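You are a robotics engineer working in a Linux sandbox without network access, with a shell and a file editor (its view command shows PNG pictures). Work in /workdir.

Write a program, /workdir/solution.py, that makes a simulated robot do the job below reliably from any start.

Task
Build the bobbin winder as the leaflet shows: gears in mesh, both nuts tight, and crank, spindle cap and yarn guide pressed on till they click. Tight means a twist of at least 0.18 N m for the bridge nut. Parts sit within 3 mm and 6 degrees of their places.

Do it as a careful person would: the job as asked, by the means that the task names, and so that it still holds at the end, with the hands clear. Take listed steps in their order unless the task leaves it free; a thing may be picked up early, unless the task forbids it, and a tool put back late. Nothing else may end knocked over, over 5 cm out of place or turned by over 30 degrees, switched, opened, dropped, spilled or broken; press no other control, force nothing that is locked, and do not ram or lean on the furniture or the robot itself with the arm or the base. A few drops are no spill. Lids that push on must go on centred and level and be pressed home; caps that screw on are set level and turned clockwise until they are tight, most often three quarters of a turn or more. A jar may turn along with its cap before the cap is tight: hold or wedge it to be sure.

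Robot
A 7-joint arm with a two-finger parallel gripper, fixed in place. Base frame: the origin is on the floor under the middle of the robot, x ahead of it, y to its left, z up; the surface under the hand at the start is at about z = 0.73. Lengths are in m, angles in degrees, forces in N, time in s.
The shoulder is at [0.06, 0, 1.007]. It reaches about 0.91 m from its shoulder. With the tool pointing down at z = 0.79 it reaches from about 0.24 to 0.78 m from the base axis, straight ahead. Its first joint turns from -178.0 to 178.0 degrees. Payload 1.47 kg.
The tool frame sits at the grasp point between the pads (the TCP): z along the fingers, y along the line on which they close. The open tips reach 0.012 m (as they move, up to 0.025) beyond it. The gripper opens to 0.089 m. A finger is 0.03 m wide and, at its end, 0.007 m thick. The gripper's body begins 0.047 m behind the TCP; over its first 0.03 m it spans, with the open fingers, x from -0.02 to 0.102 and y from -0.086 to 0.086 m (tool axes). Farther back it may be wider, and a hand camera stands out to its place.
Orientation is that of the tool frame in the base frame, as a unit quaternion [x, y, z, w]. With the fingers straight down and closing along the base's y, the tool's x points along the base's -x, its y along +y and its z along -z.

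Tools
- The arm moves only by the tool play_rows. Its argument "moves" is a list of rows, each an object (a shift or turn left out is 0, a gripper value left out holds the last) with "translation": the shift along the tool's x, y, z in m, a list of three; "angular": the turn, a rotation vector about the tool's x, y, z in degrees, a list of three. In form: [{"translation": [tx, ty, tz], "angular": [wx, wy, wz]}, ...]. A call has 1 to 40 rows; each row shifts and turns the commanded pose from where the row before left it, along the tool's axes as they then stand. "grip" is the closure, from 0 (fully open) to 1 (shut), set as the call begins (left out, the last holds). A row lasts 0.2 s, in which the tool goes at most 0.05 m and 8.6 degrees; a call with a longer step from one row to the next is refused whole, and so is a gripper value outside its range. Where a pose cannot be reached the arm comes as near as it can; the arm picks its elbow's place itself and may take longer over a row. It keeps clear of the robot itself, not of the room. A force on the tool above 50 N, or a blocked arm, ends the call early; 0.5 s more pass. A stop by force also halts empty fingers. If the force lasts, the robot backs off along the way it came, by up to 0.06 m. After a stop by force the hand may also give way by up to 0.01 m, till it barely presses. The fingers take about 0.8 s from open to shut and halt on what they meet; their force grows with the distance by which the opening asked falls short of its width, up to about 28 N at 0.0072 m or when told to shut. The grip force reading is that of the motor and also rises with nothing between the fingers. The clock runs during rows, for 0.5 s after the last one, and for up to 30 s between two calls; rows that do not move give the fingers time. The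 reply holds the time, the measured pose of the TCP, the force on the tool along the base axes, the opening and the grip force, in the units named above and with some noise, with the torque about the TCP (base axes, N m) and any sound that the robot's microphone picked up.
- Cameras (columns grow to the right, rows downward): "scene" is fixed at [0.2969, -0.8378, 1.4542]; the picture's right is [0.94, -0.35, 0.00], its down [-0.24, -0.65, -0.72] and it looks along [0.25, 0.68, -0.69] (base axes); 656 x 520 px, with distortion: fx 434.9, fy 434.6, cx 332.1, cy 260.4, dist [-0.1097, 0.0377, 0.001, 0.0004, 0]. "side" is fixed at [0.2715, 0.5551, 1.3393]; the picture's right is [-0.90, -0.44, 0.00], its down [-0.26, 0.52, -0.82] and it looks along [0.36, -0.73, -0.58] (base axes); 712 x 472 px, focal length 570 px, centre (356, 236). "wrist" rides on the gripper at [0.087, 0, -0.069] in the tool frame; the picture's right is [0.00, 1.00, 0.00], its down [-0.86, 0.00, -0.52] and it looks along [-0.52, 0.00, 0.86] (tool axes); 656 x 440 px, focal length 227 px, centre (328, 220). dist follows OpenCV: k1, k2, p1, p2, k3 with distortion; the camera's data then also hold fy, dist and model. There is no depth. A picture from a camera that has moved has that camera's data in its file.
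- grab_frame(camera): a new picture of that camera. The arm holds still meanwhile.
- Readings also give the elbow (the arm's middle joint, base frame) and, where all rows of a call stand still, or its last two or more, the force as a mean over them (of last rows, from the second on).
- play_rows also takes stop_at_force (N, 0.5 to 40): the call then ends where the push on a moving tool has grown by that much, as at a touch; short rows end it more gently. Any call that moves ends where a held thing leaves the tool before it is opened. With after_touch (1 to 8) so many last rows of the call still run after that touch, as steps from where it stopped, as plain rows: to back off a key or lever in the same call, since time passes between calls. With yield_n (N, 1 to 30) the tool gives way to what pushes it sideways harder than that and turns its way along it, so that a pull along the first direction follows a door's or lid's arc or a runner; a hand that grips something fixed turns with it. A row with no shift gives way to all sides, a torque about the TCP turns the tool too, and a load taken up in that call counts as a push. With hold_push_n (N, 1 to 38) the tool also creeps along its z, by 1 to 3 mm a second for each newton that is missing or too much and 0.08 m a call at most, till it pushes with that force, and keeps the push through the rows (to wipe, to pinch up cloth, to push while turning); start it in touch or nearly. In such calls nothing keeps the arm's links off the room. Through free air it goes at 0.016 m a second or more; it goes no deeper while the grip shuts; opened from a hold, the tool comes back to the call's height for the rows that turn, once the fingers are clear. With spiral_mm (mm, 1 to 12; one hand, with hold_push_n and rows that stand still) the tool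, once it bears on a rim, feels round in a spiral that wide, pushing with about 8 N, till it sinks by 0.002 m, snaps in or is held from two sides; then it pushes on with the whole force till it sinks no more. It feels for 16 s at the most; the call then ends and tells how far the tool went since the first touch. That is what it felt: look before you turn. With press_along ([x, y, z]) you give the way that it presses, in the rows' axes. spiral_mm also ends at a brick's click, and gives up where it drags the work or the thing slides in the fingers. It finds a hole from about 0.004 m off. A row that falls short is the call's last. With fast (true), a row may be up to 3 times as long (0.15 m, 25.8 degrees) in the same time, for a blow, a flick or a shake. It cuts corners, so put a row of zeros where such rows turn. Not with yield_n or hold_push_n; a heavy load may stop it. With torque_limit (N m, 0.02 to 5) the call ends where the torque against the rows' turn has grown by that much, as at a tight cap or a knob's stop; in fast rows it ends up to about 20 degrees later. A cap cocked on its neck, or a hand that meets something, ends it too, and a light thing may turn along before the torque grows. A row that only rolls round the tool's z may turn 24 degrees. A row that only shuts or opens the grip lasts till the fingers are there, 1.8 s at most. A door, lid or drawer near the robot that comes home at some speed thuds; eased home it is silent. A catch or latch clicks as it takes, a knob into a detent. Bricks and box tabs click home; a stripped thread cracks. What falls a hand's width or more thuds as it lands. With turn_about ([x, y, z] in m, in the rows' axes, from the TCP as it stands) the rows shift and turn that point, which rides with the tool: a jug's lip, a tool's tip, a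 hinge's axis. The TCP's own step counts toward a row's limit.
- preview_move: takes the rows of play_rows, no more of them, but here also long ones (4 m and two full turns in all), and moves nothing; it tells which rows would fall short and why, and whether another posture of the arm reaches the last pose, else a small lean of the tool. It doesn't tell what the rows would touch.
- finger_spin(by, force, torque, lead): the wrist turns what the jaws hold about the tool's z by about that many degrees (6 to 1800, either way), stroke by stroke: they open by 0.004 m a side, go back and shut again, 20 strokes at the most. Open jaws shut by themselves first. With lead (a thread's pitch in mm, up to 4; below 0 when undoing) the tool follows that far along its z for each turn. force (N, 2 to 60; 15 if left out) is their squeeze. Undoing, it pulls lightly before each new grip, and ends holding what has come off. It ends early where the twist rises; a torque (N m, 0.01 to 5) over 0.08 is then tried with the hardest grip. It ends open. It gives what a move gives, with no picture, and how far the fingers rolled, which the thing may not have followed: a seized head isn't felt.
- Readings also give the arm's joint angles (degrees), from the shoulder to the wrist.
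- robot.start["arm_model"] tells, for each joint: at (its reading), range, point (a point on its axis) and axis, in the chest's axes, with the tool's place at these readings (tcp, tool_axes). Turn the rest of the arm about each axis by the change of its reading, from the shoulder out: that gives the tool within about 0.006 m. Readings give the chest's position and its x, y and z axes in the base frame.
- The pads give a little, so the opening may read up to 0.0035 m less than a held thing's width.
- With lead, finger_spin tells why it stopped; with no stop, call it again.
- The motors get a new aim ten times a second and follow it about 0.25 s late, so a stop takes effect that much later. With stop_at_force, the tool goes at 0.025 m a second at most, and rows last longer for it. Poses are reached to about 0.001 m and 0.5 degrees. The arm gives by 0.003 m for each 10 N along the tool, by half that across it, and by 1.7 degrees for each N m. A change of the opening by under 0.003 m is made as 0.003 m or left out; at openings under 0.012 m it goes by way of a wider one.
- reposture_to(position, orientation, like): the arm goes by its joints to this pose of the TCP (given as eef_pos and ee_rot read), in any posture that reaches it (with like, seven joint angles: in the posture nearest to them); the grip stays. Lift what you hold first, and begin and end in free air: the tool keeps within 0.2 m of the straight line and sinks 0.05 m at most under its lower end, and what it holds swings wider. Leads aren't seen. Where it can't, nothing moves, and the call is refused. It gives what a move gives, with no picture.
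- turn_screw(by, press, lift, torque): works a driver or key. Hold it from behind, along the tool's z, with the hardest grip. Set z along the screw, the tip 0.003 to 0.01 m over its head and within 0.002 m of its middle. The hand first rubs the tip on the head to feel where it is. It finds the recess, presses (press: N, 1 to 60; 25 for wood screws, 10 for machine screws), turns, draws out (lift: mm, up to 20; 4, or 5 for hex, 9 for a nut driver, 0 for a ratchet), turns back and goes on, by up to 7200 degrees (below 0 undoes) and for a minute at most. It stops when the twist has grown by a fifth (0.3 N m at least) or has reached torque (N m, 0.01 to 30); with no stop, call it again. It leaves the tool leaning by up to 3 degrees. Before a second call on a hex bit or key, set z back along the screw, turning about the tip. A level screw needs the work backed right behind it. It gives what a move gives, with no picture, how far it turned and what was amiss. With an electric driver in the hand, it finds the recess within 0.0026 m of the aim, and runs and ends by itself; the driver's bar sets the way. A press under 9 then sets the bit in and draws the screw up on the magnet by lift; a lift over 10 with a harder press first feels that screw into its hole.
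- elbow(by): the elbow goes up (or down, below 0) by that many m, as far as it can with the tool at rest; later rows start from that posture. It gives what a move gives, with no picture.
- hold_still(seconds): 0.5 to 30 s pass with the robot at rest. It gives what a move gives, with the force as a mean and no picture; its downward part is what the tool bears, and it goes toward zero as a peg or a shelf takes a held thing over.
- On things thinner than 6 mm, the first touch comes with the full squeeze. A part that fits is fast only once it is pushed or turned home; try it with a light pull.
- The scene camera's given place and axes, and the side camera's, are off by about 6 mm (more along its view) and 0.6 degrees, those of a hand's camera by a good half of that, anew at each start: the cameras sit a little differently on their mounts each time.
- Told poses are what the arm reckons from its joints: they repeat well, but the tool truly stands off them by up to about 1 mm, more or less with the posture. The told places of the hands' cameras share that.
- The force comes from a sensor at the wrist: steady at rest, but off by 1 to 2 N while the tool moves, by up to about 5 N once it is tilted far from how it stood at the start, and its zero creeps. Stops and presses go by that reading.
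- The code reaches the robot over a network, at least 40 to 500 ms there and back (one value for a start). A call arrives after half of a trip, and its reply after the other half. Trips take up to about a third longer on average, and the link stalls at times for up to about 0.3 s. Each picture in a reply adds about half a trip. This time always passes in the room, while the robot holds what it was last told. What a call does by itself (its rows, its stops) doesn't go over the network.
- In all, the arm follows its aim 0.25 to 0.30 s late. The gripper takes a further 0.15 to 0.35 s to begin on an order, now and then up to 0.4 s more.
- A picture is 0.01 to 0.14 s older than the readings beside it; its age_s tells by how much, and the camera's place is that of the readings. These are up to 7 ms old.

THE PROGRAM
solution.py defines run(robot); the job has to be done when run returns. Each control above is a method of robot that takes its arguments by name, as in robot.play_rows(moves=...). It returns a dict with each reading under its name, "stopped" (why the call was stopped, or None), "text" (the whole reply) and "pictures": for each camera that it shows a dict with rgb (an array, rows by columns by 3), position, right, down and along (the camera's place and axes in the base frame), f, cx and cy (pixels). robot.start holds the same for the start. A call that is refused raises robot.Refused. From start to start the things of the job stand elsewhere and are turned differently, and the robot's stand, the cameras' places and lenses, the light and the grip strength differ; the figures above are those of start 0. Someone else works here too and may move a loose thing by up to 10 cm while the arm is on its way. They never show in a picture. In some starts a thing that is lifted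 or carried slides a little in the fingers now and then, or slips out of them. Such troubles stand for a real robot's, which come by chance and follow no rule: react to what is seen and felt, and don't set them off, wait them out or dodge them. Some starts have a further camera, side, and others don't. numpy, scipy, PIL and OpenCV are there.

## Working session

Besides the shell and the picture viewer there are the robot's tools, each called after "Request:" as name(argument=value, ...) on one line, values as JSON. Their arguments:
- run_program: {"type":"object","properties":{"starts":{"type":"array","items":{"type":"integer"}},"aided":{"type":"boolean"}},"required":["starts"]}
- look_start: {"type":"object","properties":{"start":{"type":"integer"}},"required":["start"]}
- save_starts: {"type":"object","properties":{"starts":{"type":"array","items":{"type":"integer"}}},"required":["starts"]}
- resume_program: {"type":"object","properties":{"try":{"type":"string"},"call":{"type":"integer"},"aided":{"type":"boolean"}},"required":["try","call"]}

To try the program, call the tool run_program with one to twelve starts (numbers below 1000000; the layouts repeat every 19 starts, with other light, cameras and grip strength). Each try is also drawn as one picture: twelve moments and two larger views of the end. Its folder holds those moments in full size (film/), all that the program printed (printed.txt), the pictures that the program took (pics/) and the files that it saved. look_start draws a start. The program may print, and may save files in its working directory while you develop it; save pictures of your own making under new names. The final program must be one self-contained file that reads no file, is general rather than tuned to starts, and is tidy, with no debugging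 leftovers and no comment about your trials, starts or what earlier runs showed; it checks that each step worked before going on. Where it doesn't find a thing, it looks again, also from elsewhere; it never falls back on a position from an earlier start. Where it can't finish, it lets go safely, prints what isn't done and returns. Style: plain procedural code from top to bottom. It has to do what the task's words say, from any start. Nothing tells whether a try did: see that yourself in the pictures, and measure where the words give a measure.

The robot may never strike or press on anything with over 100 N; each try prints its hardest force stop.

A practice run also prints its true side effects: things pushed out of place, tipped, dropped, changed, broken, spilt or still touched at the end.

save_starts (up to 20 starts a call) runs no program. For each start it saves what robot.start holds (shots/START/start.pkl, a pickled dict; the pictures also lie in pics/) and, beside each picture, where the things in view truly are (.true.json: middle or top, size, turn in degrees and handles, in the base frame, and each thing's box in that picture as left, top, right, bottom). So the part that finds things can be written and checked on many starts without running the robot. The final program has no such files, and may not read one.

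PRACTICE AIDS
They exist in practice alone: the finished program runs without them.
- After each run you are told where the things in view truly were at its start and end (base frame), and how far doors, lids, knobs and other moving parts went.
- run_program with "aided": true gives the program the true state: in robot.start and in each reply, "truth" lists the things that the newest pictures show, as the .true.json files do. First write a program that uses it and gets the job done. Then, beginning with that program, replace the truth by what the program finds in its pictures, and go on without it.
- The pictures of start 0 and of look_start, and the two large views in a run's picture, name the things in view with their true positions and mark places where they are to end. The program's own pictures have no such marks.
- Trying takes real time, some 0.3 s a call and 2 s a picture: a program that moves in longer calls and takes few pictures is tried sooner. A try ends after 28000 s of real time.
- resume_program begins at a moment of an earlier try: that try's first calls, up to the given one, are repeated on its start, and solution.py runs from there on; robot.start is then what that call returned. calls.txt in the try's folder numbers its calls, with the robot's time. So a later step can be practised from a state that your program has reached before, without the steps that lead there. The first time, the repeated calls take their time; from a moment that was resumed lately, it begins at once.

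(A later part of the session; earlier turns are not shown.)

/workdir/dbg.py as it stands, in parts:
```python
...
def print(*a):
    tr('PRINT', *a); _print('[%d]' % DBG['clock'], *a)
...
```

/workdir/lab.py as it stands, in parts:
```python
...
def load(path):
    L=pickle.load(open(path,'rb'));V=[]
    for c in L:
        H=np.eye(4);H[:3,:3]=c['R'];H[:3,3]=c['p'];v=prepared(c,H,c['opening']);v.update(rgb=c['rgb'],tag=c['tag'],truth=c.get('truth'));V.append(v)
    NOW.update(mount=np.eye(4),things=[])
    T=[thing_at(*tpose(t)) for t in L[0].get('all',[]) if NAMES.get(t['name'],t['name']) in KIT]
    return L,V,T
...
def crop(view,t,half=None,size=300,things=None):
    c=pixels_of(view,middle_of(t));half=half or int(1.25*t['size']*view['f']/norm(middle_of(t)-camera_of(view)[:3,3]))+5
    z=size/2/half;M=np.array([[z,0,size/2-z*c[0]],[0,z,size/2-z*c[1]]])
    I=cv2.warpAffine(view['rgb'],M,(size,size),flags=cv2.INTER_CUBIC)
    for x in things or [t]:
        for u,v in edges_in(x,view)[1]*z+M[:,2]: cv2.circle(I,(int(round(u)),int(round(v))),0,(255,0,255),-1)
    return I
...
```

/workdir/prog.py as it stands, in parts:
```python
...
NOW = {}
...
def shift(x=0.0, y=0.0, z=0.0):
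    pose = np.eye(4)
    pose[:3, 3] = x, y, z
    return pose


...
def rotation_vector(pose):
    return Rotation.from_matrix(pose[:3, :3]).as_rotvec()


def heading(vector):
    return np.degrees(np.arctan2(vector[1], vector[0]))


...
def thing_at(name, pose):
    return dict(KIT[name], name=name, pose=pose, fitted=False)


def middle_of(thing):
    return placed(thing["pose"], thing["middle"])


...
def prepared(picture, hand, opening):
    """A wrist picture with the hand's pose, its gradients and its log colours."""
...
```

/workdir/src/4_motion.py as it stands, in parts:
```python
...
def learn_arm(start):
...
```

```bash
cd /workdir && grep -v '^ *[0-9]* *[0-9.]* *\. ' runs/018_start19/trace.txt | grep -v LOOK | cut -c1-200 | sed -n '1,75p'
```

```text
   0    0.0  DO_STEP double gear
   0    0.0    TAKE_STOCK ['base', 'leaflet', 'bridge', 'large gear', 'double gear', 'spindle gear', 'crank', 'yarn guide', 'bobbin', 'spacer', 'spacer', 'drive collar', 'tension disc', 'nut', 'nut', 
  27   31.3     SEARCH -> ('base', np.float64(0.6), array([ 0.5685, -0.1925,  0.7657])) (5s)
  39   52.1     SEARCH -> ('leaflet', np.float64(0.73), array([ 0.8423, -0.1835,  0.8609])) (7s)
  39   52.1     SEARCH -> ('bridge', np.float64(0.76), array([ 0.6767, -0.1876,  0.735 ])) (3s)
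  39   52.1     SEARCH -> ('large gear', np.float64(0.58), array([0.5465, 0.1805, 0.7685])) (2s)
  39   52.1     SEARCH -> ('double gear', np.float64(0.59), array([0.6568, 0.0369, 0.7485])) (2s)
  39   52.1     SEARCH -> ('spindle gear', np.float64(0.52), array([0.8801, 0.1161, 0.8005])) (2s)
  39   52.1     SEARCH -> ('crank', np.float64(0.56), array([ 0.3808, -0.4257,  0.7411])) (3s)
  39   52.1     SEARCH -> ('yarn guide', np.float64(0.7), array([ 0.6384, -0.4953,  0.7385])) (2s)
  39   52.1     SEARCH -> ('bobbin', np.float64(0.78), array([ 0.5468, -0.5116,  0.763 ])) (1s)
  39   52.1     SEARCH -> ('spacer', np.float64(0.76), array([ 0.4505, -0.1232,  0.749 ])) (1s)
  39   52.1     SEARCH -> ('spacer', np.float64(0.76), array([ 0.7422, -0.1263,  0.749 ])) (1s)
  39   52.1     SEARCH -> ('drive collar', np.float64(0.8), array([ 0.6126, -0.4133,  0.736 ])) (1s)
  39   52.1     SEARCH -> ('tension disc', np.float64(0.75), array([ 0.4297, -0.556 ,  0.7345])) (1s)
  39   52.1     SEARCH -> ('nut', np.float64(0.75), array([ 0.367 , -0.3197,  0.736 ])) (1s)
  39   52.1     SEARCH -> ('nut', np.float64(0.71), array([ 0.4223, -0.1927,  0.736 ])) (1s)
  39   52.1     SEARCH -> ('tension weight', np.float64(0.65), array([ 0.4951, -0.3961,  0.739 ])) (1s)
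  39   52.1     SEARCH -> ('spindle cap', np.float64(0.72), array([ 0.5594, -0.458 ,  0.739 ])) (1s)
  39   52.1    TAKE_STOCK -> ([], [-1.2, 4.3, 7.3, 0.1, -0.3, -0.1]) (72s)
  39   52.1   CHOOSE_PART -> (array([0.6568, 0.0369, 0.7485]), 'az 5 tilt 0', 0.032, False) (73s)
  43   87.9   IS_THERE -> double gear True 0.65 err [-0.5  0.9  0.5] tilt 0 (0s)
  43   87.9   IS_THERE -> bridge True 0.70 err [-0.9  0.1  0. ] tilt 0 (0s)
  43   87.9   IS_THERE -> large gear True 0.64 err [-2.7  2.8 -1.5] tilt 0 (0s)
  47   92.6   IS_THERE -> double gear False 0.06 err [ 54.4 -19.9   0.5] tilt 0 (0s)
  47   92.6   IS_THERE -> large gear True 0.61 err [-4.3  3.8 -1.5] tilt 0 (0s)
  47   92.6   TAKE_STOCK ['double gear']
  76  124.2    IS_THERE -> bridge True 0.77 err [-0.4  0.6  0. ] tilt 0 (0s)
  76  124.2    IS_THERE -> large gear True 0.55 err [-0.6  1.3 -1.5] tilt 0 (0s)
  76  124.2    IS_THERE -> spindle gear True 0.51 err [-0.4  0.9  0.5] tilt 0 (0s)
  76  124.2    IS_THERE -> crank True 0.56 err [-1.5 -0.2  0.1] tilt 90 (0s)
  76  124.2    IS_THERE -> yarn guide True 0.69 err [-0.6  0.5  0.5] tilt 89 (0s)
  76  124.2    IS_THERE -> bobbin True 0.79 err [-1.   1.2  0. ] tilt 0 (0s)
  76  124.2    IS_THERE -> spacer True 0.73 err [-0.5  1.1  0. ] tilt 0 (0s)
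  76  124.2    IS_THERE -> spacer True 0.75 err [-0.9  1.4  0. ] tilt 0 (0s)
  76  124.2    IS_THERE -> drive collar True 0.80 err [-1.1  0.8  0. ] tilt 0 (0s)
  76  124.2    IS_THERE -> tension disc True 0.69 err [0.2 2.2 0.5] tilt 0 (0s)
  76  124.2    IS_THERE -> nut True 0.73 err [-0.7  0.3  0. ] tilt 0 (0s)
  76  124.2    IS_THERE -> nut True 0.68 err [-1.2  1.3  0. ] tilt 0 (0s)
  76  124.2    IS_THERE -> tension weight True 0.65 err [-0.1 -0.1  0. ] tilt 0 (0s)
  76  124.2    IS_THERE -> spindle cap True 0.75 err [-0.4  1.3  0. ] tilt 0 (0s)
  88  142.6    SEARCH -> ('double gear', np.float64(0.66), array([0.5958, 0.0606, 0.7485])) (2s)
  88  142.6   TAKE_STOCK -> ([], [-1.2, 4.3, 7.3, 0.1, -0.3, -0.1]) (35s)
  88  142.6   PRINT Beginning again: something is no longer where it was.
  88  142.6   GET_CLEAR 
  91  150.4   CHOOSE_PART -> (array([0.5958, 0.0606, 0.7485]), 'az 5 tilt 0', 0.032, False) (1s)
  95  157.6   IS_THERE -> double gear True 0.66 err [-1.3  0.4  0.5] tilt 0 (0s)
  95  157.6   IS_THERE -> large gear True 0.63 err [-2.4  2.7 -1.5] tilt 0 (0s)
  99  162.2   IS_THERE -> double gear True 0.59 err [-1.6  0.5  0.5] tilt 0 (0s)
  99  162.2   IS_THERE -> large gear True 0.57 err [-3.2  3.5 -1.5] tilt 0 (0s)
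 103  169.1   FEEL_WAY -> short 0.4 (1s)
 105  170.7   SEEN_IN_HAND -> double gear chg [0.7, -0.3, -1.9, 0.0, -0.1, 0.1] seen-inhand [ 0.7 -0.3 -1.9] rating 0.49 err [-0.8  0.2  1.3] tilt 0 (0s)
 106  172.6   THREAD_ON 
 110  176.9    SEEN_IN_HAND -> double gear chg [-0.3, -0.0, -0.0, 0.0, 0.0, 0.0] seen-inhand [ 0.4 -0.3 -1.9] rating 0.48 err [-0.5  0.3  1.9] tilt 0 (0s)
 114  184.8    FEEL_WAY -> short 2.5 (4s)
 114  184.8   LET_GO 
 116  188.1  DO_STEP -> True (158s)
 116  188.1  DO_STEP spindle gear
 116  188.1   CHOOSE_PART -> (array([0.8801, 0.1161, 0.8005]), 'az 5 tilt 34', 0.022, array([0.6448, 0.07  ])) (19s)
 121  212.4   IS_THERE -> spindle gear True 0.59 err [-0.6  0.7  0.5] tilt 0 (0s)
 125  216.9   IS_THERE -> spindle gear True 0.54 err [-0.6  0.9  0.5] tilt 0 (0s)
 129  223.7   FEEL_WAY -> short -0.8 (1s)
 131  225.3   SEEN_IN_HAND -> spindle gear chg [-0.5, 0.1, 0.4, 0.0, 0.2, -0.2] seen-inhand [-0.5  0.1  0.4] rating 0.34 err [-1.   0.5 -1.1] tilt 0 (0s)
 132  227.1   SET_DOWN 
 135  231.0    SEEN_IN_HAND -> spindle gear chg [1.0, 0.0, -1.0, 0.0, -0.0, 0.1] seen-inhand [ 0.6  0.2 -0.6] rating 0.38 err [-1.3  1.   0.7] tilt 1 (0s)
 138  236.5    FEEL_WAY -> short 3.4 (2s)
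 138  236.5    LET_GO 
 140  239.7   CHOOSE_PART -> (array([0.6448, 0.0701, 0.8005]), 'az 14 tilt 0', 0.022, False) (0s)
 145  246.0   IS_THERE -> spindle gear True 0.53 err [-0.1  0.1  0.5] tilt 0 (0s)
 145  246.0   IS_THERE -> bridge True 0.73 err [-0.3 -0.3  0. ] tilt 0 (0s)
 145  246.0   IS_THERE -> large gear True 0.67 err [-2.   1.9 -1.5] tilt 0 (0s)
 149  250.6   IS_THERE -> spindle gear True 0.53 err [-0.   0.3  0.5] tilt 0 (0s)
 149  250.6   IS_THERE -> bridge True 0.76 err [-0.2  0.1  0. ] tilt 0 (0s)
 149  250.6   IS_THERE -> large gear True 0.66 err [-2.5  2.2 -1.5] tilt 0 (0s)
 150  253.8   FEEL_WAY -> short 0.6 (1s)
```

View /workdir/runs/018_start19/film.png

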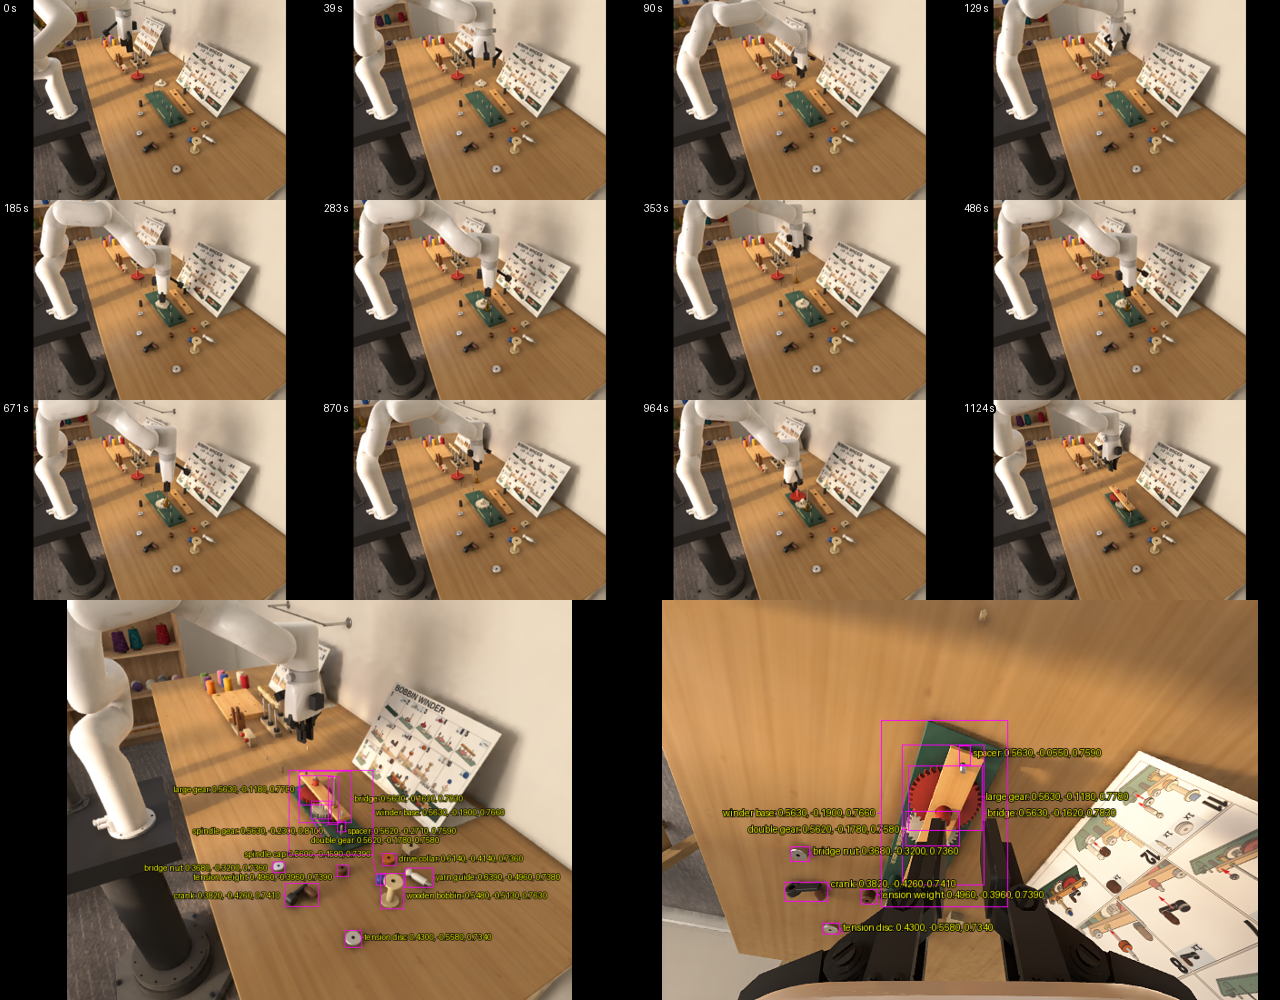

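```bash
cd /workdir && awk '$1>=150 && $1<=185' runs/018_start19/trace.txt | cut -c1-330 | sed 's/ q \[[^]]*\]//' 
```

```text
 150  253.8    . play 11 stop_a=4 p [0.6463, 0.0704, 0.8511] F [0.0, -0.3, 0.3] Tz -0.01 o 0.0219 g 0.1 
 150  253.8   FEEL_WAY -> short 0.6 (1s)
 151  255.4   . play 2 grip=1.0 p [0.6463, 0.0703, 0.8512] F [0.3, -0.7, 0.2] Tz -0.01 o 0.0081 g 28.0 
 152  255.4   LOOK -> 38 (1s)
 152  255.4   SEEN_IN_HAND -> spindle gear chg [-0.5, -0.4, -0.9, -0.0, -1.2, 0.7] seen-inhand [-0.5 -0.4 -0.9] rating 0.49 err [0.9 0.8 0.4] tilt 0 (0s)
 153  257.2   . play 5 p [0.6466, 0.0707, 0.8808] F [0.1, -0.2, -1.3] Tz -0.02 o 0.0081 g 27.6 
 153  257.2   THREAD_ON 
 154  258.4    . play 2 p [0.6463, 0.0704, 0.9319] F [0.1, -0.3, -1.2] Tz -0.01 o 0.0081 g 27.9 
 155  259.9    . repo 0 p [0.5621, -0.2303, 0.9305] F [0.3, -0.5, -1.1] Tz 0.0 o 0.0081 g 28.2 
 156  261.1    . play 3 p [0.5622, -0.2283, 0.912] F [0.1, -0.4, -1.1] Tz -0.01 o 0.0081 g 28.2 
 157  261.1    LOOK -> 39 (1s)
 157  261.1    SEEN_IN_HAND -> spindle gear chg [1.2, 0.2, -3.0, -0.0, 0.2, 0.7] seen-inhand [ 0.8 -0.2 -3.9] rating 0.49 err [1.8 0.1 4.2] tilt 0 (0s)
 158  262.8    . play 4 p [0.5619, -0.229, 0.8929] F [0.2, -0.2, -0.9] Tz -0.01 o 0.0081 g 28.1 
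 159  264.0    . play 3 p [0.5618, -0.2292, 0.8936] F [0.2, -0.5, -0.9] Tz -0.01 o 0.0081 g 27.7 
 160  265.2    . play 3 p [0.5617, -0.2292, 0.8928] F [-0.1, -0.2, -1.0] Tz -0.01 o 0.0081 g 27.9 
 161  266.6     . play 17 stop_a=4 p [0.5616, -0.2292, 0.891] F [0.1, -0.4, 0.3] Tz -0.01 o 0.0081 g 28.0 stopped in row 4: touch
 161  266.6    FEEL_WAY -> short 35.3 (1s)
 162  283.2    . play 5 hold_p=8 spiral=5 p [0.5635, -0.2323, 0.8604] F [-0.2, 0.2, 0.6] Tz -0.02 o 0.0081 g 28.1 the tool went since the first touch: [0.0017, -0.0031, -0.0306] / stopped in row 5: it sank and bears again, or is held from two sides
 163  284.4    . play 3 p [0.5641, -0.2322, 0.862] F [-0.1, 0.9, -1.5] Tz -0.02 o 0.0081 g 27.6 
 164  285.6     . play 5 stop_a=4 p [0.5642, -0.2319, 0.8619] F [0.2, 0.1, -1.0] Tz -0.02 o 0.0081 g 27.6 stopped in row 3: touch
 164  285.6    FEEL_WAY -> short 6.2 (2s)
 165  290.0    . play 19 hold_p=3 p [0.5646, -0.2312, 0.8607] F [0.1, 3.3, 1.7] Tz -0.04 o 0.0081 g 27.9 
 166  291.8    . play 6 p [0.5643, -0.2316, 0.8607] F [0.1, 2.7, -1.3] Tz -0.02 o 0.0081 g 27.7 
 167  293.1     . play 5 stop_a=4 p [0.5641, -0.2315, 0.8607] F [0.1, 2.4, 0.1] Tz -0.03 o 0.0081 g 28.5 stopped in row 3: touch
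 167  293.1    FEEL_WAY -> short 5.0 (2s)
 168  297.5    . play 19 hold_p=3 p [0.5638, -0.2318, 0.8607] F [-1.5, 2.0, 1.1] Tz 0.01 o 0.0081 g 28.0 
 169  299.4    . play 6 p [0.5641, -0.2316, 0.8607] F [1.6, 1.7, -2.1] Tz 0.0 o 0.0081 g 27.9 
 170  300.6     . play 4 stop_a=4 p [0.564, -0.2317, 0.8606] F [0.0, 0.8, 0.0] Tz 0.0 o 0.0081 g 28.0 stopped in row 3: touch
 170  300.6    FEEL_WAY -> short 4.9 (2s)
 171  305.0    . play 19 hold_p=3 p [0.5639, -0.231, 0.8604] F [0.6, 0.9, 0.2] Tz -0.01 o 0.0081 g 27.3 
 172  306.8    . play 6 p [0.564, -0.2311, 0.8608] F [0.6, 1.0, -1.4] Tz -0.01 o 0.0081 g 28.1 
 173  308.1     . play 5 stop_a=4 p [0.5643, -0.231, 0.8603] F [-0.1, 0.5, 0.2] Tz -0.02 o 0.0081 g 28.0 stopped in row 3: touch
 173  308.1    FEEL_WAY -> short 4.6 (2s)
 174  312.5    . play 19 hold_p=3 p [0.564, -0.2314, 0.8603] F [-0.5, 0.4, 3.0] Tz -0.01 o 0.0081 g 28.0 
 175  314.4    . play 6 p [0.5639, -0.2317, 0.8609] F [0.2, 0.0, -1.3] Tz -0.02 o 0.0081 g 28.0 
 176  315.6     . play 5 stop_a=4 p [0.5643, -0.2314, 0.8606] F [-0.1, -0.3, 0.0] Tz -0.01 o 0.0081 g 28.0 stopped in row 3: touch
 176  315.6    FEEL_WAY -> short 4.9 (2s)
 177  320.1    . play 19 hold_p=3 p [0.5637, -0.2313, 0.8605] F [0.9, 1.4, 0.6] Tz -0.02 o 0.0081 g 28.4 
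 178  321.9    . play 6 p [0.5645, -0.2312, 0.8607] F [0.9, 0.9, -1.7] Tz -0.01 o 0.0081 g 27.9 
 179  323.1     . play 5 stop_a=4 p [0.5645, -0.2317, 0.8604] F [0.4, 0.4, -0.1] Tz -0.01 o 0.0081 g 27.9 stopped in row 3: touch
 179  323.1    FEEL_WAY -> short 4.7 (2s)
 180  327.6    . play 19 hold_p=3 p [0.5638, -0.2318, 0.8604] F [-0.1, -0.1, 2.0] Tz -0.02 o 0.0081 g 27.8 
 181  329.4    . play 6 p [0.5639, -0.2314, 0.8607] F [0.2, -0.2, -1.1] Tz -0.01 o 0.0081 g 27.9 
 181  329.4   PRINT Beginning again: the spindle gear doesn't go home.
 181  329.4   GET_CLEAR 
 182  330.8    . play 4 p [0.564, -0.2314, 0.8609] F [0.1, 0.0, -1.0] Tz -0.01 o 0.0081 g 28.4 
 183  334.9     . play 17 stop_a=15 p [0.5647, -0.232, 0.9341] F [0.0, -0.4, -1.2] Tz -0.01 o 0.0081 g 27.5 
 183  334.9    FEEL_WAY -> short 0.7 (4s)
 183  334.9    SET_DOWN 
 184  336.4     . repo 0 p [0.6449, 0.0698, 0.9342] F [0.2, -1.0, -0.8] Tz -0.01 o 0.0081 g 28.0 
 185  337.9     . play 4 p [0.6434, 0.071, 0.878] F [0.1, -0.4, -1.1] Tz -0.01 o 0.0081 g 28.1 
```

```bash
cd /workdir && awk '$1>=585' runs/018_start19/trace.txt | cut -c1-300 | grep -v LOOK | grep -v IS_THERE
```

```text
 585 1062.0     . play 40 stop_a=4 p [0.5622, -0.163, 0.8119] F [0.5, -1.6, -0.2] Tz 0.0 o 0.0359 g 27.2 q [-18, 23, 0, 114, 0, 43, -108] 
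 586 1063.7     . play 7 stop_a=4 p [0.5626, -0.1628, 0.8041] F [0.1, -1.1, 0.7] Tz -0.01 o 0.0359 g 27.7 q [-18, 24, 0, 114, 0, 42, -108] stopped in row 6: touch
 586 1063.7    FEEL_WAY -> short 2.7 (13s)
 586 1063.7   LET_GO 
 587 1065.3    . play 1 grip=0.51 p [0.5626, -0.1628, 0.8042] F [0.1, -1.0, 0.3] Tz 0.0 o 0.0443 g 0.1 q [-18, 24, 0, 114, 0, 42, -108] 
 588 1067.1    . play 6 p [0.5627, -0.1635, 0.8637] F [0.2, -1.1, 0.3] Tz 0.0 o 0.0443 g 0.0 q [-18, 18, 0, 112, 0, 51, -108] 
 588 1067.1  DO_STEP -> True (42s)
 588 1067.1  DO_STEP nut
 588 1067.1   CHOOSE_PART -> (array([ 0.4223, -0.1927,  0.736 ]), 'az -14 tilt 0', 0.04, False) (2s)
 589 1070.5   . play 1 p [0.5632, -0.1625, 0.8834] F [0.2, -0.9, 0.6] Tz 0.0 o 0.0443 g 0.1 q [-18, 16, 1, 110, 0, 54, -108] 
 590 1071.7   . play 1 grip=0.55 p [0.5629, -0.1624, 0.8838] F [0.1, -1.0, 0.6] Tz 0.0 o 0.0405 g 0.0 q [-18, 16, 1, 110, 0, 54, -108] 
 591 1074.3   . repo 0 p [0.4228, -0.1924, 0.8839] F [0.3, -1.1, 0.4] Tz 0.0 o 0.0405 g 0.0 q [-19, -5, -9, 137, -1, 48, -12] 
 592 1075.6   . play 3 p [0.4214, -0.1935, 0.8462] F [0.1, -0.8, 0.7] Tz -0.01 o 0.0405 g 0.1 q [-19, 0, -10, 139, 0, 41, -13] 
 594 1077.6   . play 6 p [0.4228, -0.1927, 0.7915] F [0.1, -0.9, 0.7] Tz 0.01 o 0.0405 g 0.0 q [-19, 8, -9, 141, 2, 31, -15] 
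 595 1078.8   . play 3 p [0.4228, -0.1926, 0.7916] F [0.3, -1.0, 0.4] Tz 0.01 o 0.0405 g 0.1 q [-18, 8, -9, 141, 2, 31, -14] 
 596 1080.1   . play 3 p [0.4229, -0.1925, 0.7914] F [0.4, -0.9, 0.5] Tz 0.0 o 0.0405 g 0.1 q [-19, 8, -9, 141, 2, 32, -15] 
 598 1081.5   . play 3 p [0.4224, -0.1921, 0.7907] F [0.2, -0.9, 0.5] Tz -0.02 o 0.0405 g 0.1 q [-19, 8, -9, 141, 2, 31, -15] 
 599 1082.8   . play 3 p [0.4225, -0.1922, 0.7908] F [0.2, -1.0, 0.5] Tz -0.01 o 0.0405 g 0.1 q [-19, 8, -9, 141, 2, 31, -15] 
 600 1084.0   . play 3 p [0.422, -0.193, 0.7916] F [0.4, -1.1, 0.7] Tz 0.0 o 0.0405 g 0.0 q [-18, 8, -9, 141, 2, 31, -14] 
 601 1086.8    . play 11 stop_a=4 p [0.4227, -0.1926, 0.7567] F [0.4, -0.8, 0.7] Tz 0.0 o 0.0405 g 0.1 q [-19, 13, -8, 142, 5, 25, -16] 
 601 1086.8   FEEL_WAY -> short 0.4 (1s)
 602 1088.5   . play 2 grip=1.0 p [0.4226, -0.1925, 0.7567] F [0.5, -0.7, 0.7] Tz -0.01 o 0.0259 g 28.2 q [-19, 13, -8, 142, 5, 25, -16] 
 603 1088.5   SEEN_IN_HAND -> nut chg [1.2, -0.2, -1.5, 0.0, 2.8, -0.1] seen-inhand [ 1.2 -0.2 -1.5] rating 0.58 err [-0.7  0.5  1.5] tilt 1 (0s)
 604 1090.3   . play 5 p [0.4223, -0.1929, 0.7868] F [0.2, -0.9, 0.2] Tz 0.0 o 0.0259 g 28.1 q [-19, 8, -9, 141, 3, 30, -15] 
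 604 1090.3   THREAD_ON 
 605 1092.2    . play 3 p [0.4226, -0.1916, 0.869] F [0.8, -0.8, 0.2] Tz 0.0 o 0.0259 g 27.6 q [-18, -3, -10, 138, -1, 45, -12] 
 606 1094.2    . repo 0 p [0.5612, -0.0558, 0.8692] F [0.3, -0.8, 0.1] Tz 0.0 o 0.0259 g 27.6 q [-7, 13, 1, 117, 0, 50, -6] 
 607 1096.2    . play 3 p [0.5637, -0.0519, 0.8485] F [0.3, -1.2, 0.2] Tz 0.0 o 0.0259 g 27.4 q [-7, 15, 1, 118, 0, 46, -6] 
 608 1096.2    SEEN_IN_HAND -> nut chg [-9.5, -0.0, 9.0, 0.0, -6.3, 0.1] seen-inhand [-8.4 -0.2  7.5] rating 0.65 err [-9.3  0.4 -7.7] tilt 1 (0s)
 609 1097.7    . play 3 p [0.5671, -0.0534, 0.843] F [0.5, -1.0, 0.1] Tz 0.01 o 0.0259 g 27.7 q [-7, 14, 1, 124, 1, 37, -7] 
 610 1098.9    . play 3 p [0.568, -0.0537, 0.844] F [0.3, -0.9, 0.3] Tz 0.01 o 0.0259 g 27.9 q [-7, 13, 1, 124, 1, 36, -7] 
 611 1100.1    . play 3 p [0.5683, -0.0538, 0.8426] F [0.4, -1.1, 0.1] Tz 0.02 o 0.0259 g 28.0 q [-8, 14, 1, 124, 2, 36, -8] 
 612 1102.3     . play 8 stop_a=4 p [0.5685, -0.0546, 0.8283] F [1.1, -1.1, 0.4] Tz 0.02 o 0.0259 g 28.2 q [-7, 15, 1, 125, 1, 34, -6] 
 612 1102.3    FEEL_WAY -> short 0.6 (2s)
 612 1102.3   TIGHTEN 
 613 1106.9    . play 18 hold_p=4 p [0.5703, -0.0561, 0.8261] F [5.2, -3.8, 2.7] Tz 0.02 o 0.0259 g 27.6 q [12, 16, -18, 124, 10, 34, 113] 
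 614 1109.0    . play 1 grip=0.62 p [0.5702, -0.0561, 0.826] F [0.1, -1.1, 0.5] Tz 0.01 o 0.0343 g 0.1 q [12, 16, -18, 124, 10, 34, 113] 
 615 1110.2    . play 3 p [0.5653, -0.0548, 0.8187] F [5.7, -2.8, 5.3] Tz 0.0 o 0.0356 g 3.8 q [11, 20, -18, 119, 9, 42, 113] 
 616 1113.7    . play 14 p [0.5613, -0.0523, 0.8136] F [0.2, -1.1, 0.6] Tz -0.01 o 0.0343 g 0.1 q [-23, 20, 18, 119, -9, 42, -111] 
 617 1115.3    . play 2 grip=1.0 p [0.5618, -0.0509, 0.8145] F [0.8, 1.8, 2.5] Tz -0.01 o 0.0119 g 27.7 q [-23, 20, 18, 120, -9, 42, -111] 
 618 1117.3    . play 7 p [0.5614, -0.053, 0.8736] F [0.2, -1.1, 0.4] Tz 0.0 o 0.0119 g 27.5 q [-24, 14, 19, 117, -6, 51, -113] 
 618 1117.3   TIGHTEN -> False (33s)
 618 1117.3  DO_STEP -> False (59s)
 618 1117.3  GET_CLEAR 
 619 1118.7   . play 4 p [0.5614, -0.053, 0.8735] F [0.2, -0.9, 0.5] Tz 0.0 o 0.0119 g 27.2 q [-24, 14, 19, 117, -6, 51, -113] 
 620 1120.0   . play 1 grip=0.78 p [0.5614, -0.053, 0.8735] F [0.2, -1.0, 0.9] Tz 0.0 o 0.0197 g 0.1 q [-24, 14, 19, 117, -6, 51, -113] 
 621 1121.8   . play 6 p [0.5617, -0.0531, 0.9242] F [0.2, -1.2, 0.5] Tz -0.01 o 0.0197 g 0.0 q [-24, 10, 19, 113, -4, 58, -114] heard: thud, thud
 622 1123.0   . play 3 p [0.5616, -0.0531, 0.9229] F [0.3, -1.3, 0.6] Tz 0.0 o 0.0197 g 0.2 q [-24, 10, 19, 113, -4, 58, -114] 
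 623 1124.3   . play 3 p [0.562, -0.0531, 0.9241] F [0.4, -1.1, 0.5] Tz 0.0 o 0.0197 g 0.1 q [-24, 10, 19, 113, -4, 58, -114] 
 623 1124.3  PRINT Not done: nut, nut, crank, drive collar, bobbin, spindle cap, tension disc, yarn guide, tension weight.
```

```bash
cd /workdir && ls runs/018_start19/pics | head -4; cat runs/018_start19/pics/$(ls runs/018_start19/pics | grep wrist.json | sed -n 3p); cat >> lab.py <<'E'

import json,os
class Run:
    def __init__(s,d):
        s.d=d=glob.glob(f'runs/{d}*')[0] if not os.path.isdir(d) else d;s.L=pickle.load(open(d+'/log.pkl','rb'));s.V=s.L['views'];learn_arm(s.L['start'])
        s.files={int(os.path.basename(f).split('_')[0]):f for f in glob.glob(d+'/pics/*_wrist.png')}
        s.byn={v['n']:v for v in s.V}
    def view(s,n,state=True):
        e=s.byn[n];f=s.files[n];c=json.load(open(f[:-3]+'json'));c['rgb']=np.array(Image.open(f).convert('RGB'))
        v=prepared(c,e['hand'],e['opening']);v.update(rgb=c['rgb'],truth=e['truth'],n=n)
        if state:
            T=[dict(thing_at(a,b),fitted=c) for a,b,c in e['things']]
            NOW.update(mount=e['mount'],things=T,wood=s.L['wood'],table=s.L['table'],clutter=s.L['clutter'],bumps=np.zeros((0,3)),hand=e['hand'],opening=e['opening'],lost={})
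            NOW['base']=([t for t in T if t['name']=='base']+[None])[0]
            H=[t for t in T if t['name']==e['held']];NOW['held']=min(H,key=lambda t:norm(middle_of(t)-e['hand'][:3,3])) if H else None
        return v
def named(n): return [t for t in NOW['things'] if t['name']==n]
def save(ims,cols=4): 
    ims=list(ims);h,w=ims[0].shape[:2];ims+=[np.zeros_like(ims[0])]*(-len(ims)%cols)
    Image.fromarray(np.vstack([np.hstack(ims[i:i+cols]) for i in range(0,len(ims),cols)])).save('v/a.png')
E
cat > t5.py <<'E'
from lab import *
R=Run('018');print(sorted(R.files)[:5],sorted(R.byn)[:5])
H=[v['n'] for v in R.V if v['held']];print(H)
ims=[]
for n in H[:6]+H[-10:]:
    v=R.view(n);ims.append(crop(v,NOW['held'],size=320))
save(ims)
E
python t5.py; grep SEEN runs/018_start19/trace.txt | cut -c1-170 | tail -12
```

```text
000_scene.json
000_scene.png
000_side.json
000_side.png
{"position": [0.4634, 0.1167, 1.0844], "right": [0.2771, -0.9608, 0.0016], "down": [-0.9606, -0.277, 0.019], "along": [-0.0178, -0.0068, -0.9998], "f": 226.8, "cx": 328.0, "cy": 220.0, "age_s": 0.037}[0, 4, 7, 11, 14] [3, 6, 9, 12, 15]
[105, 110, 131, 135, 152, 157, 186, 207, 212, 239, 257, 262, 291, 312, 317, 345, 365, 370, 399, 420, 425, 454, 471, 476, 497, 502, 524, 529, 548, 553, 576, 581, 603, 608]
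 471  869.6   SEEN_IN_HAND -> spindle gear chg [0.5, -0.6, -1.9, -0.0, -0.7, 0.0] seen-inhand [ 0.5 -0.6 -1.9] rating 0.51 err [1.2 0.5 1.4] tilt 0 (0s)
 476  875.1    SEEN_IN_HAND -> spindle gear chg [-1.4, -0.4, 1.5, -0.0, -0.6, 0.4] seen-inhand [-0.9 -1.  -0.3] rating 0.49 err [1.  0.6 0. ] tilt 0 (0s)
 497  906.5   SEEN_IN_HAND -> large gear chg [1.2, -0.7, -3.0, 0.0, -0.2, 0.3] seen-inhand [ 1.2 -0.7 -3. ] rating 0.62 err [-0.5  0.9  1.5] tilt 1 (0s)
 502  914.0    SEEN_IN_HAND -> large gear chg [-0.1, 0.3, -0.2, -0.0, -0.0, -0.0] seen-inhand [ 1.1 -0.3 -3.2] rating 0.64 err [-0.6  1.   1.5] tilt 0 (0s)
 524  946.9   SEEN_IN_HAND -> spacer chg [-2.0, -0.2, 2.8, -0.0, 2.2, 0.0] seen-inhand [-2.  -0.2  2.8] rating 0.77 err [-4.3  1.6 -2.9] tilt 0 (0s)
 529  953.7    SEEN_IN_HAND -> spacer chg [-1.0, 0.8, 0.4, -0.0, -0.3, -0.1] seen-inhand [-3.   0.6  3.2] rating 0.82 err [-0.9  4.5 -3. ] tilt 0 (0s)
 548  984.9   SEEN_IN_HAND -> spacer chg [-2.2, -0.0, 3.4, 0.0, 2.3, -0.2] seen-inhand [-2.2 -0.   3.4] rating 0.81 err [-3.4  4.6 -3.4] tilt 0 (0s)
 553  994.1    SEEN_IN_HAND -> spacer chg [0.8, -0.3, 1.1, -0.0, 0.8, -0.4] seen-inhand [-1.4 -0.3  4.5] rating 0.70 err [-2.6 -3.7 -4.8] tilt 0 (0s)
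 576 1039.8   SEEN_IN_HAND -> bridge chg [0.8, 0.5, -1.3, -0.0, 0.2, 0.1] seen-inhand [ 0.8  0.5 -1.3] rating 0.56 err [-1.1  0.4  1.3] tilt 0 (0s)
 581 1049.3    SEEN_IN_HAND -> bridge chg [1.3, -0.7, -0.3, 0.0, 0.0, -0.0] seen-inhand [ 2.1 -0.3 -1.6] rating 0.63 err [-0.   0.4  1.8] tilt 0 (0s)
 603 1088.5   SEEN_IN_HAND -> nut chg [1.2, -0.2, -1.5, 0.0, 2.8, -0.1] seen-inhand [ 1.2 -0.2 -1.5] rating 0.58 err [-0.7  0.5  1.5] tilt 1 (0s)
 608 1096.2    SEEN_IN_HAND -> nut chg [-9.5, -0.0, 9.0, 0.0, -6.3, 0.1] seen-inhand [-8.4 -0.2  7.5] rating 0.65 err [-9.3  0.4 -7.7] tilt 1 (0s)Traceback (most recent call last):
  File "/workdir/t5.py", line 6, in <module>
    v=R.view(n);ims.append(crop(v,NOW['held'],size=320))
  File "/workdir/lab.py", line 42, in view
    e=s.byn[n];f=s.files[n];c=json.load(open(f[:-3]+'json'));c['rgb']=np.array(Image.open(f).convert('RGB'))
                 ~~~~~~~^^^
KeyError: 110
```

```bash
cd /workdir && python - <<'E'
s=open('lab.py').read()
s=s.replace("        s.byn={v['n']:v for v in s.V}\n","        s.byn={v['n']:v for v in s.V};F=[s.files[k] for k in sorted(s.files)][1:];s.files={v['n']:f for v,f in zip(s.V,F)};assert len(F)==len(s.V),(len(F),len(s.V))\n")
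open('lab.py','w').write(s)
E
python t5.py | tail -1 | cut -c1-50; head -12 runs/018_start19/calls.txt
```

```text
[105, 110, 131, 135, 152, 157, 186, 207, 212, 239,
1 3.8 s reposture_to
2 5.2 s play_rows
3 5.3 s grab_frame
4 6.9 s reposture_to
5 8.1 s play_rows
6 8.2 s grab_frame
7 9.8 s reposture_to
8 11.0 s play_rows
9 11.1 s grab_frame
10 12.8 s reposture_to
11 14.0 s play_rows
12 14.1 s grab_frame
```

View /workdir/v/a.png

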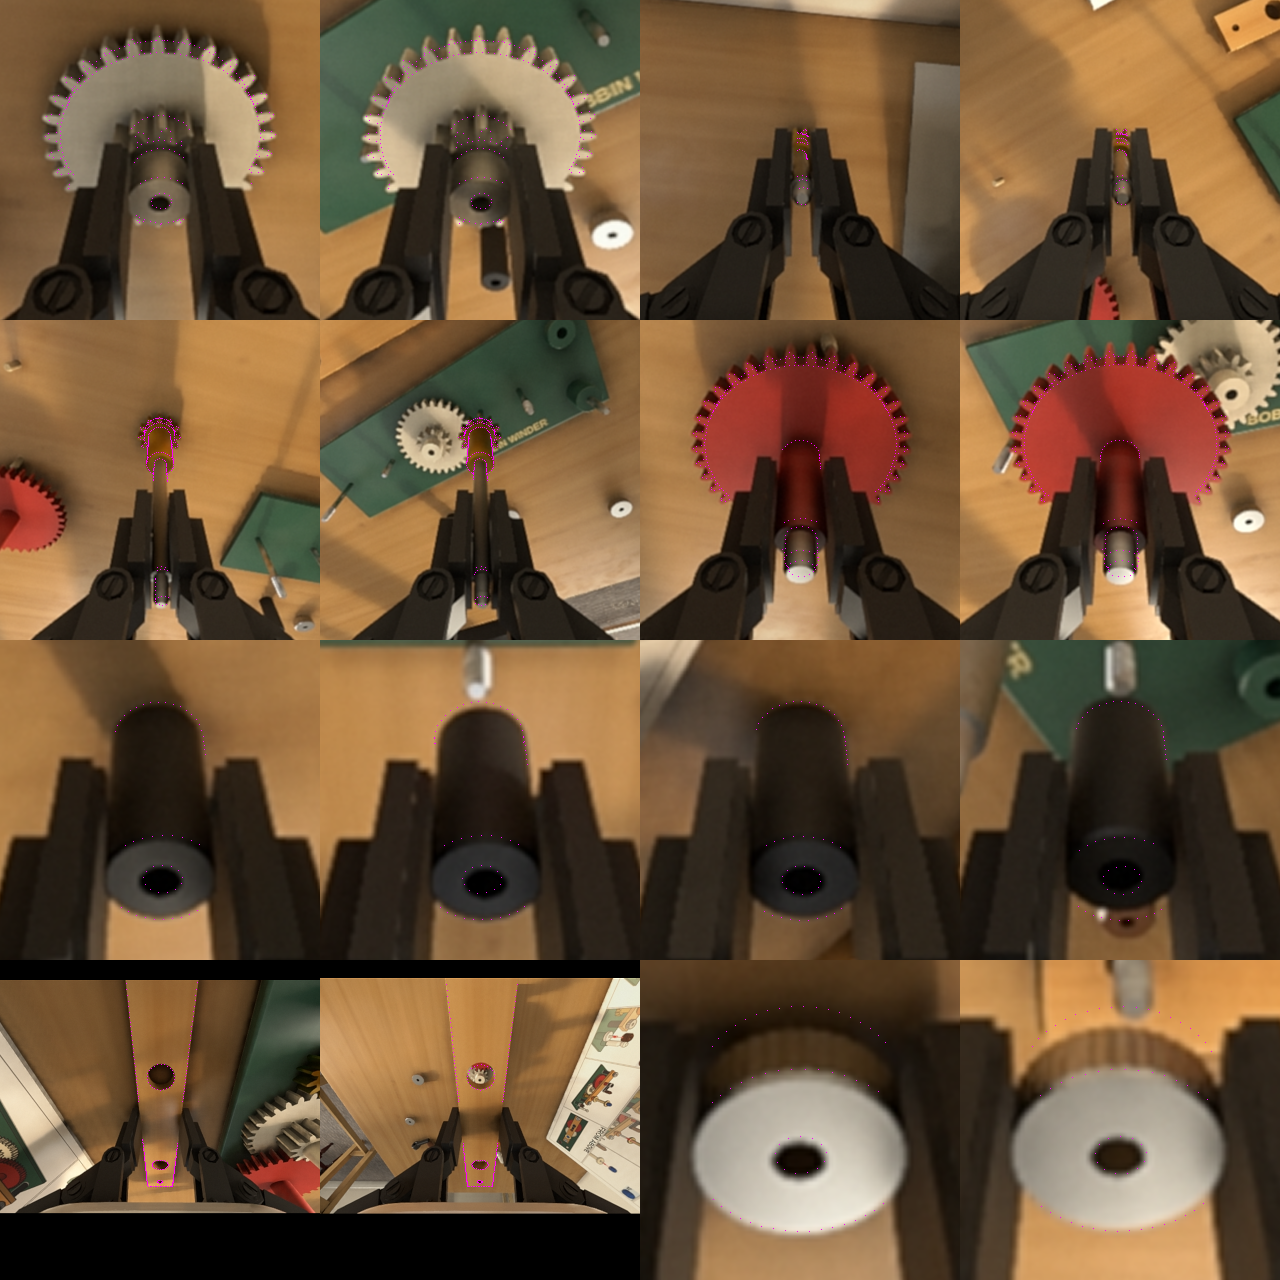

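```bash
cd /workdir && cat > t5.py <<'E'
from lab import *
R=Run('018');D=[]
for e in R.V:
    c=json.load(open(R.files[e['n']][:-3]+'json'));t=np.eye(4);t[:3]=np.array([c[k] for k in ('right','down','along','position')]).T
    D.append(inv(e['hand'])@t)
s=R.L['start'];h=shift(*s['eef_pos']);h[:3,:3]=Rotation.from_quat(s['ee_rot']).as_matrix()
c=json.load(open(R.d+'/pics/000_wrist.json'));t=np.eye(4);t[:3]=np.array([c[k] for k in ('right','down','along','position')]).T
C=inv(h)@t;print(C);print(np.median(D,0))
E=np.array([np.r_[(d@inv(C))[:3,3]*1e3,np.degrees(rotation_vector(d@inv(C)))] for d in D]);print(E.std(0),np.abs(E).max(0));print(E[::6].round(2))
E
python t5.py; python - <<'E'
import pickle
s=pickle.load(open('/workdir/runs/018_start19/log.pkl','rb'))['start'];print(s['text'][:1500])
E
```

```text
[[-0.0004 -0.8557 -0.5176  0.0867]
 [ 1.     -0.0003 -0.0001  0.0003]
 [-0.0001 -0.5176  0.8557 -0.0703]
 [ 0.      0.      0.      1.    ]]
[[-0.0004 -0.8561 -0.5169  0.0865]
 [ 1.     -0.0004  0.     -0.0006]
 [-0.0002 -0.5169  0.856  -0.0703]
 [ 0.      0.      0.      1.    ]]
[0.4225 0.31   0.1973 0.0432 0.0429 0.0463] [1.1072 1.3718 0.6469 0.1052 0.1294 0.1201]
[[ 0.87 -1.02  0.29  0.03  0.1   0.04]
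 [ 0.43 -1.04  0.11 -0.01  0.07 -0.01]
 [ 0.57 -0.7   0.06 -0.08  0.08  0.01]
 [ 0.18 -0.78 -0.11 -0.05  0.05  0.01]
 [-0.57 -0.33  0.07 -0.03  0.09 -0.02]
 [-0.17 -0.87  0.05 -0.01  0.02 -0.02]
 [ 0.23 -0.78 -0.28 -0.02  0.01 -0.  ]
 [-0.33 -1.28  0.13 -0.04  0.07 -0.04]
 [ 0.11 -1.12 -0.05  0.01  0.1   0.  ]
 [-0.57 -0.86  0.06 -0.04  0.04  0.03]
 [-0.09 -0.84  0.18 -0.02  0.08 -0.09]
 [-0.09 -1.    0.11  0.04  0.06  0.08]
 [-0.3  -1.17  0.3   0.01  0.04 -0.  ]
 [-0.65 -0.4   0.24  0.07 -0.    0.02]
 [-0.62 -0.12  0.28 -0.08 -0.    0.07]]
clock: 0.0
eef_pos: [0.438, -0.0199, 1.0459]
ee_rot: [-0.001, 1.0, -0.001, 0.0]
force: [0.0, 0.0, 0.0]
wrist_torque: [0.0, 0.0, 0.0]
opening: 0.0888
grip_force: 0.1
joint angles: [77.1, -47.4, -55.6, 120.7, -37.5, 90.8, -148.2]
elbow: [0.0592, -0.2, 1.227]
chest position: [0.0001, -0.0, 1.007]
chest axes: [[1.0, 0.0004, 0.0], [-0.0004, 1.0, 0.0], [0.0, 0.0, 1.0]]
```

```bash
cd /workdir && cat > t5.py <<'E'
from lab import *
R=Run('018');A=[];b=[];H=[]
for e in R.V:
    c=json.load(open(R.files[e['n']][:-3]+'json'));h=e['hand']
    A.append(np.c_[h[:3,:3],np.eye(3)]);b.append(np.array(c['position'])-h[:3,3]);H.append(e)
A=np.vstack(A);b=np.concatenate(b);x=np.linalg.lstsq(A,b,rcond=None)[0];r=(b-A@x).reshape(-1,3)*1e3
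print(x*1e3,r.std(0))
for e,q in list(zip(H,r))[8:50]: print(e['n'],e['hand'][:3,3],round(heading(e['hand'][:,0])),q.round(2))
E
python t5.py
```

```text
[ 86.657   -0.0346 -69.2672  -0.2439   0.6574   1.0181] [0.1442 0.1483 0.1765]
27 [0.4635 0.4836 0.98  ] 50 [ 0.14 -0.04 -0.04]
30 [ 0.5709 -0.1707  0.9203] -111 [ 0.08 -0.02  0.06]
33 [ 0.5351 -0.1783  0.9199] -21 [ 0.08 -0.14 -0.15]
36 [ 0.4699 -0.1547  0.9193] -21 [ 0.02 -0.16  0.01]
39 [ 0.5563 -0.2073  0.9198] 69 [ 0.03 -0.03  0.07]
43 [0.6564 0.0368 0.8706] 5 [ 0.12  0.14 -0.11]
47 [0.6565 0.0358 0.8159] 6 [ 0.02 -0.05  0.13]
52 [0.2678 0.3184 0.9793] 57 [-0.16  0.16  0.18]
55 [0.4043 0.1615 0.9807] 25 [ 0.24 -0.07 -0.15]
58 [ 0.4375 -0.0457  0.9806] -7 [ 0.06 -0.19 -0.09]
61 [ 0.3555 -0.2392  0.9802] -39 [ 0.17 -0.    0.11]
64 [ 0.5347 -0.4134  0.9798] -41 [ 0.15 -0.17  0.18]
67 [ 0.6653 -0.1743  0.9804] -16 [ 0.07  0.04 -0.02]
70 [0.6828 0.0976 0.98  ] 9 [ 0.11 -0.06 -0.06]
73 [0.5826 0.3521 0.98  ] 34 [ 0.19  0.06 -0.31]
76 [0.3859 0.5394 0.9798] 59 [ 0.16 -0.23 -0.06]
79 [0.6505 0.0593 0.9394] -86 [ 0.23 -0.01  0.09]
82 [0.6217 0.0379 0.9397] 4 [-0.06  0.12 -0.22]
85 [0.5522 0.0332 0.9402] 4 [-0.04 -0.08 -0.19]
88 [0.6521 0.0208 0.9406] 94 [ 0.25 -0.01 -0.  ]
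95 [0.5958 0.0604 0.8701] 5 [-0.07  0.29  0.4 ]
99 [0.5952 0.0604 0.8151] 5 [-0.19 -0.13  0.2 ]
105 [0.5956 0.0609 0.781 ] 5 [ 0.05 -0.13 -0.02]
110 [ 0.5621 -0.1759  0.8405] -30 [ 0.13  0.14 -0.05]
121 [0.8232 0.1093 0.9251] 6 [ 0.05  0.03 -0.07]
125 [0.8546 0.1126 0.8803] 5 [ 0.02  0.03 -0.11]
131 [0.875  0.115  0.8506] 6 [-0.23  0.01  0.29]
135 [0.6399 0.0731 0.8809] -30 [-0.14 -0.17  0.05]
145 [0.6447 0.0705 0.9404] 14 [ 0.37 -0.17  0.31]
149 [0.646  0.0706 0.8851] 14 [ 0.07  0.13 -0.19]
152 [0.6463 0.0703 0.8512] 14 [-0.28  0.14  0.01]
157 [ 0.5622 -0.2283  0.912 ] -30 [-0.14 -0.14 -0.11]
186 [0.6434 0.071  0.878 ] 1 [ 0.05 -0.38  0.01]
197 [0.6452 0.0694 0.9405] 1 [-0.12  0.05  0.07]
201 [0.6425 0.0706 0.8856] 1 [-0.14  0.33 -0.01]
207 [0.6421 0.0716 0.8508] 1 [ 0.12 -0.01  0.1 ]
212 [ 0.5622 -0.2289  0.9111] -30 [-0.11 -0.18 -0.11]
239 [0.642  0.0687 0.8784] 0 [0.05 0.24 0.17]
248 [0.646  0.07   0.9406] 11 [-0.14  0.34  0.31]
251 [0.6412 0.0699 0.8857] 11 [0.03 0.07 0.01]
257 [0.6413 0.0701 0.8507] 11 [0.13 0.07 0.21]
262 [ 0.5622 -0.2294  0.9112] -30 [ 0.03 -0.07 -0.35]
```

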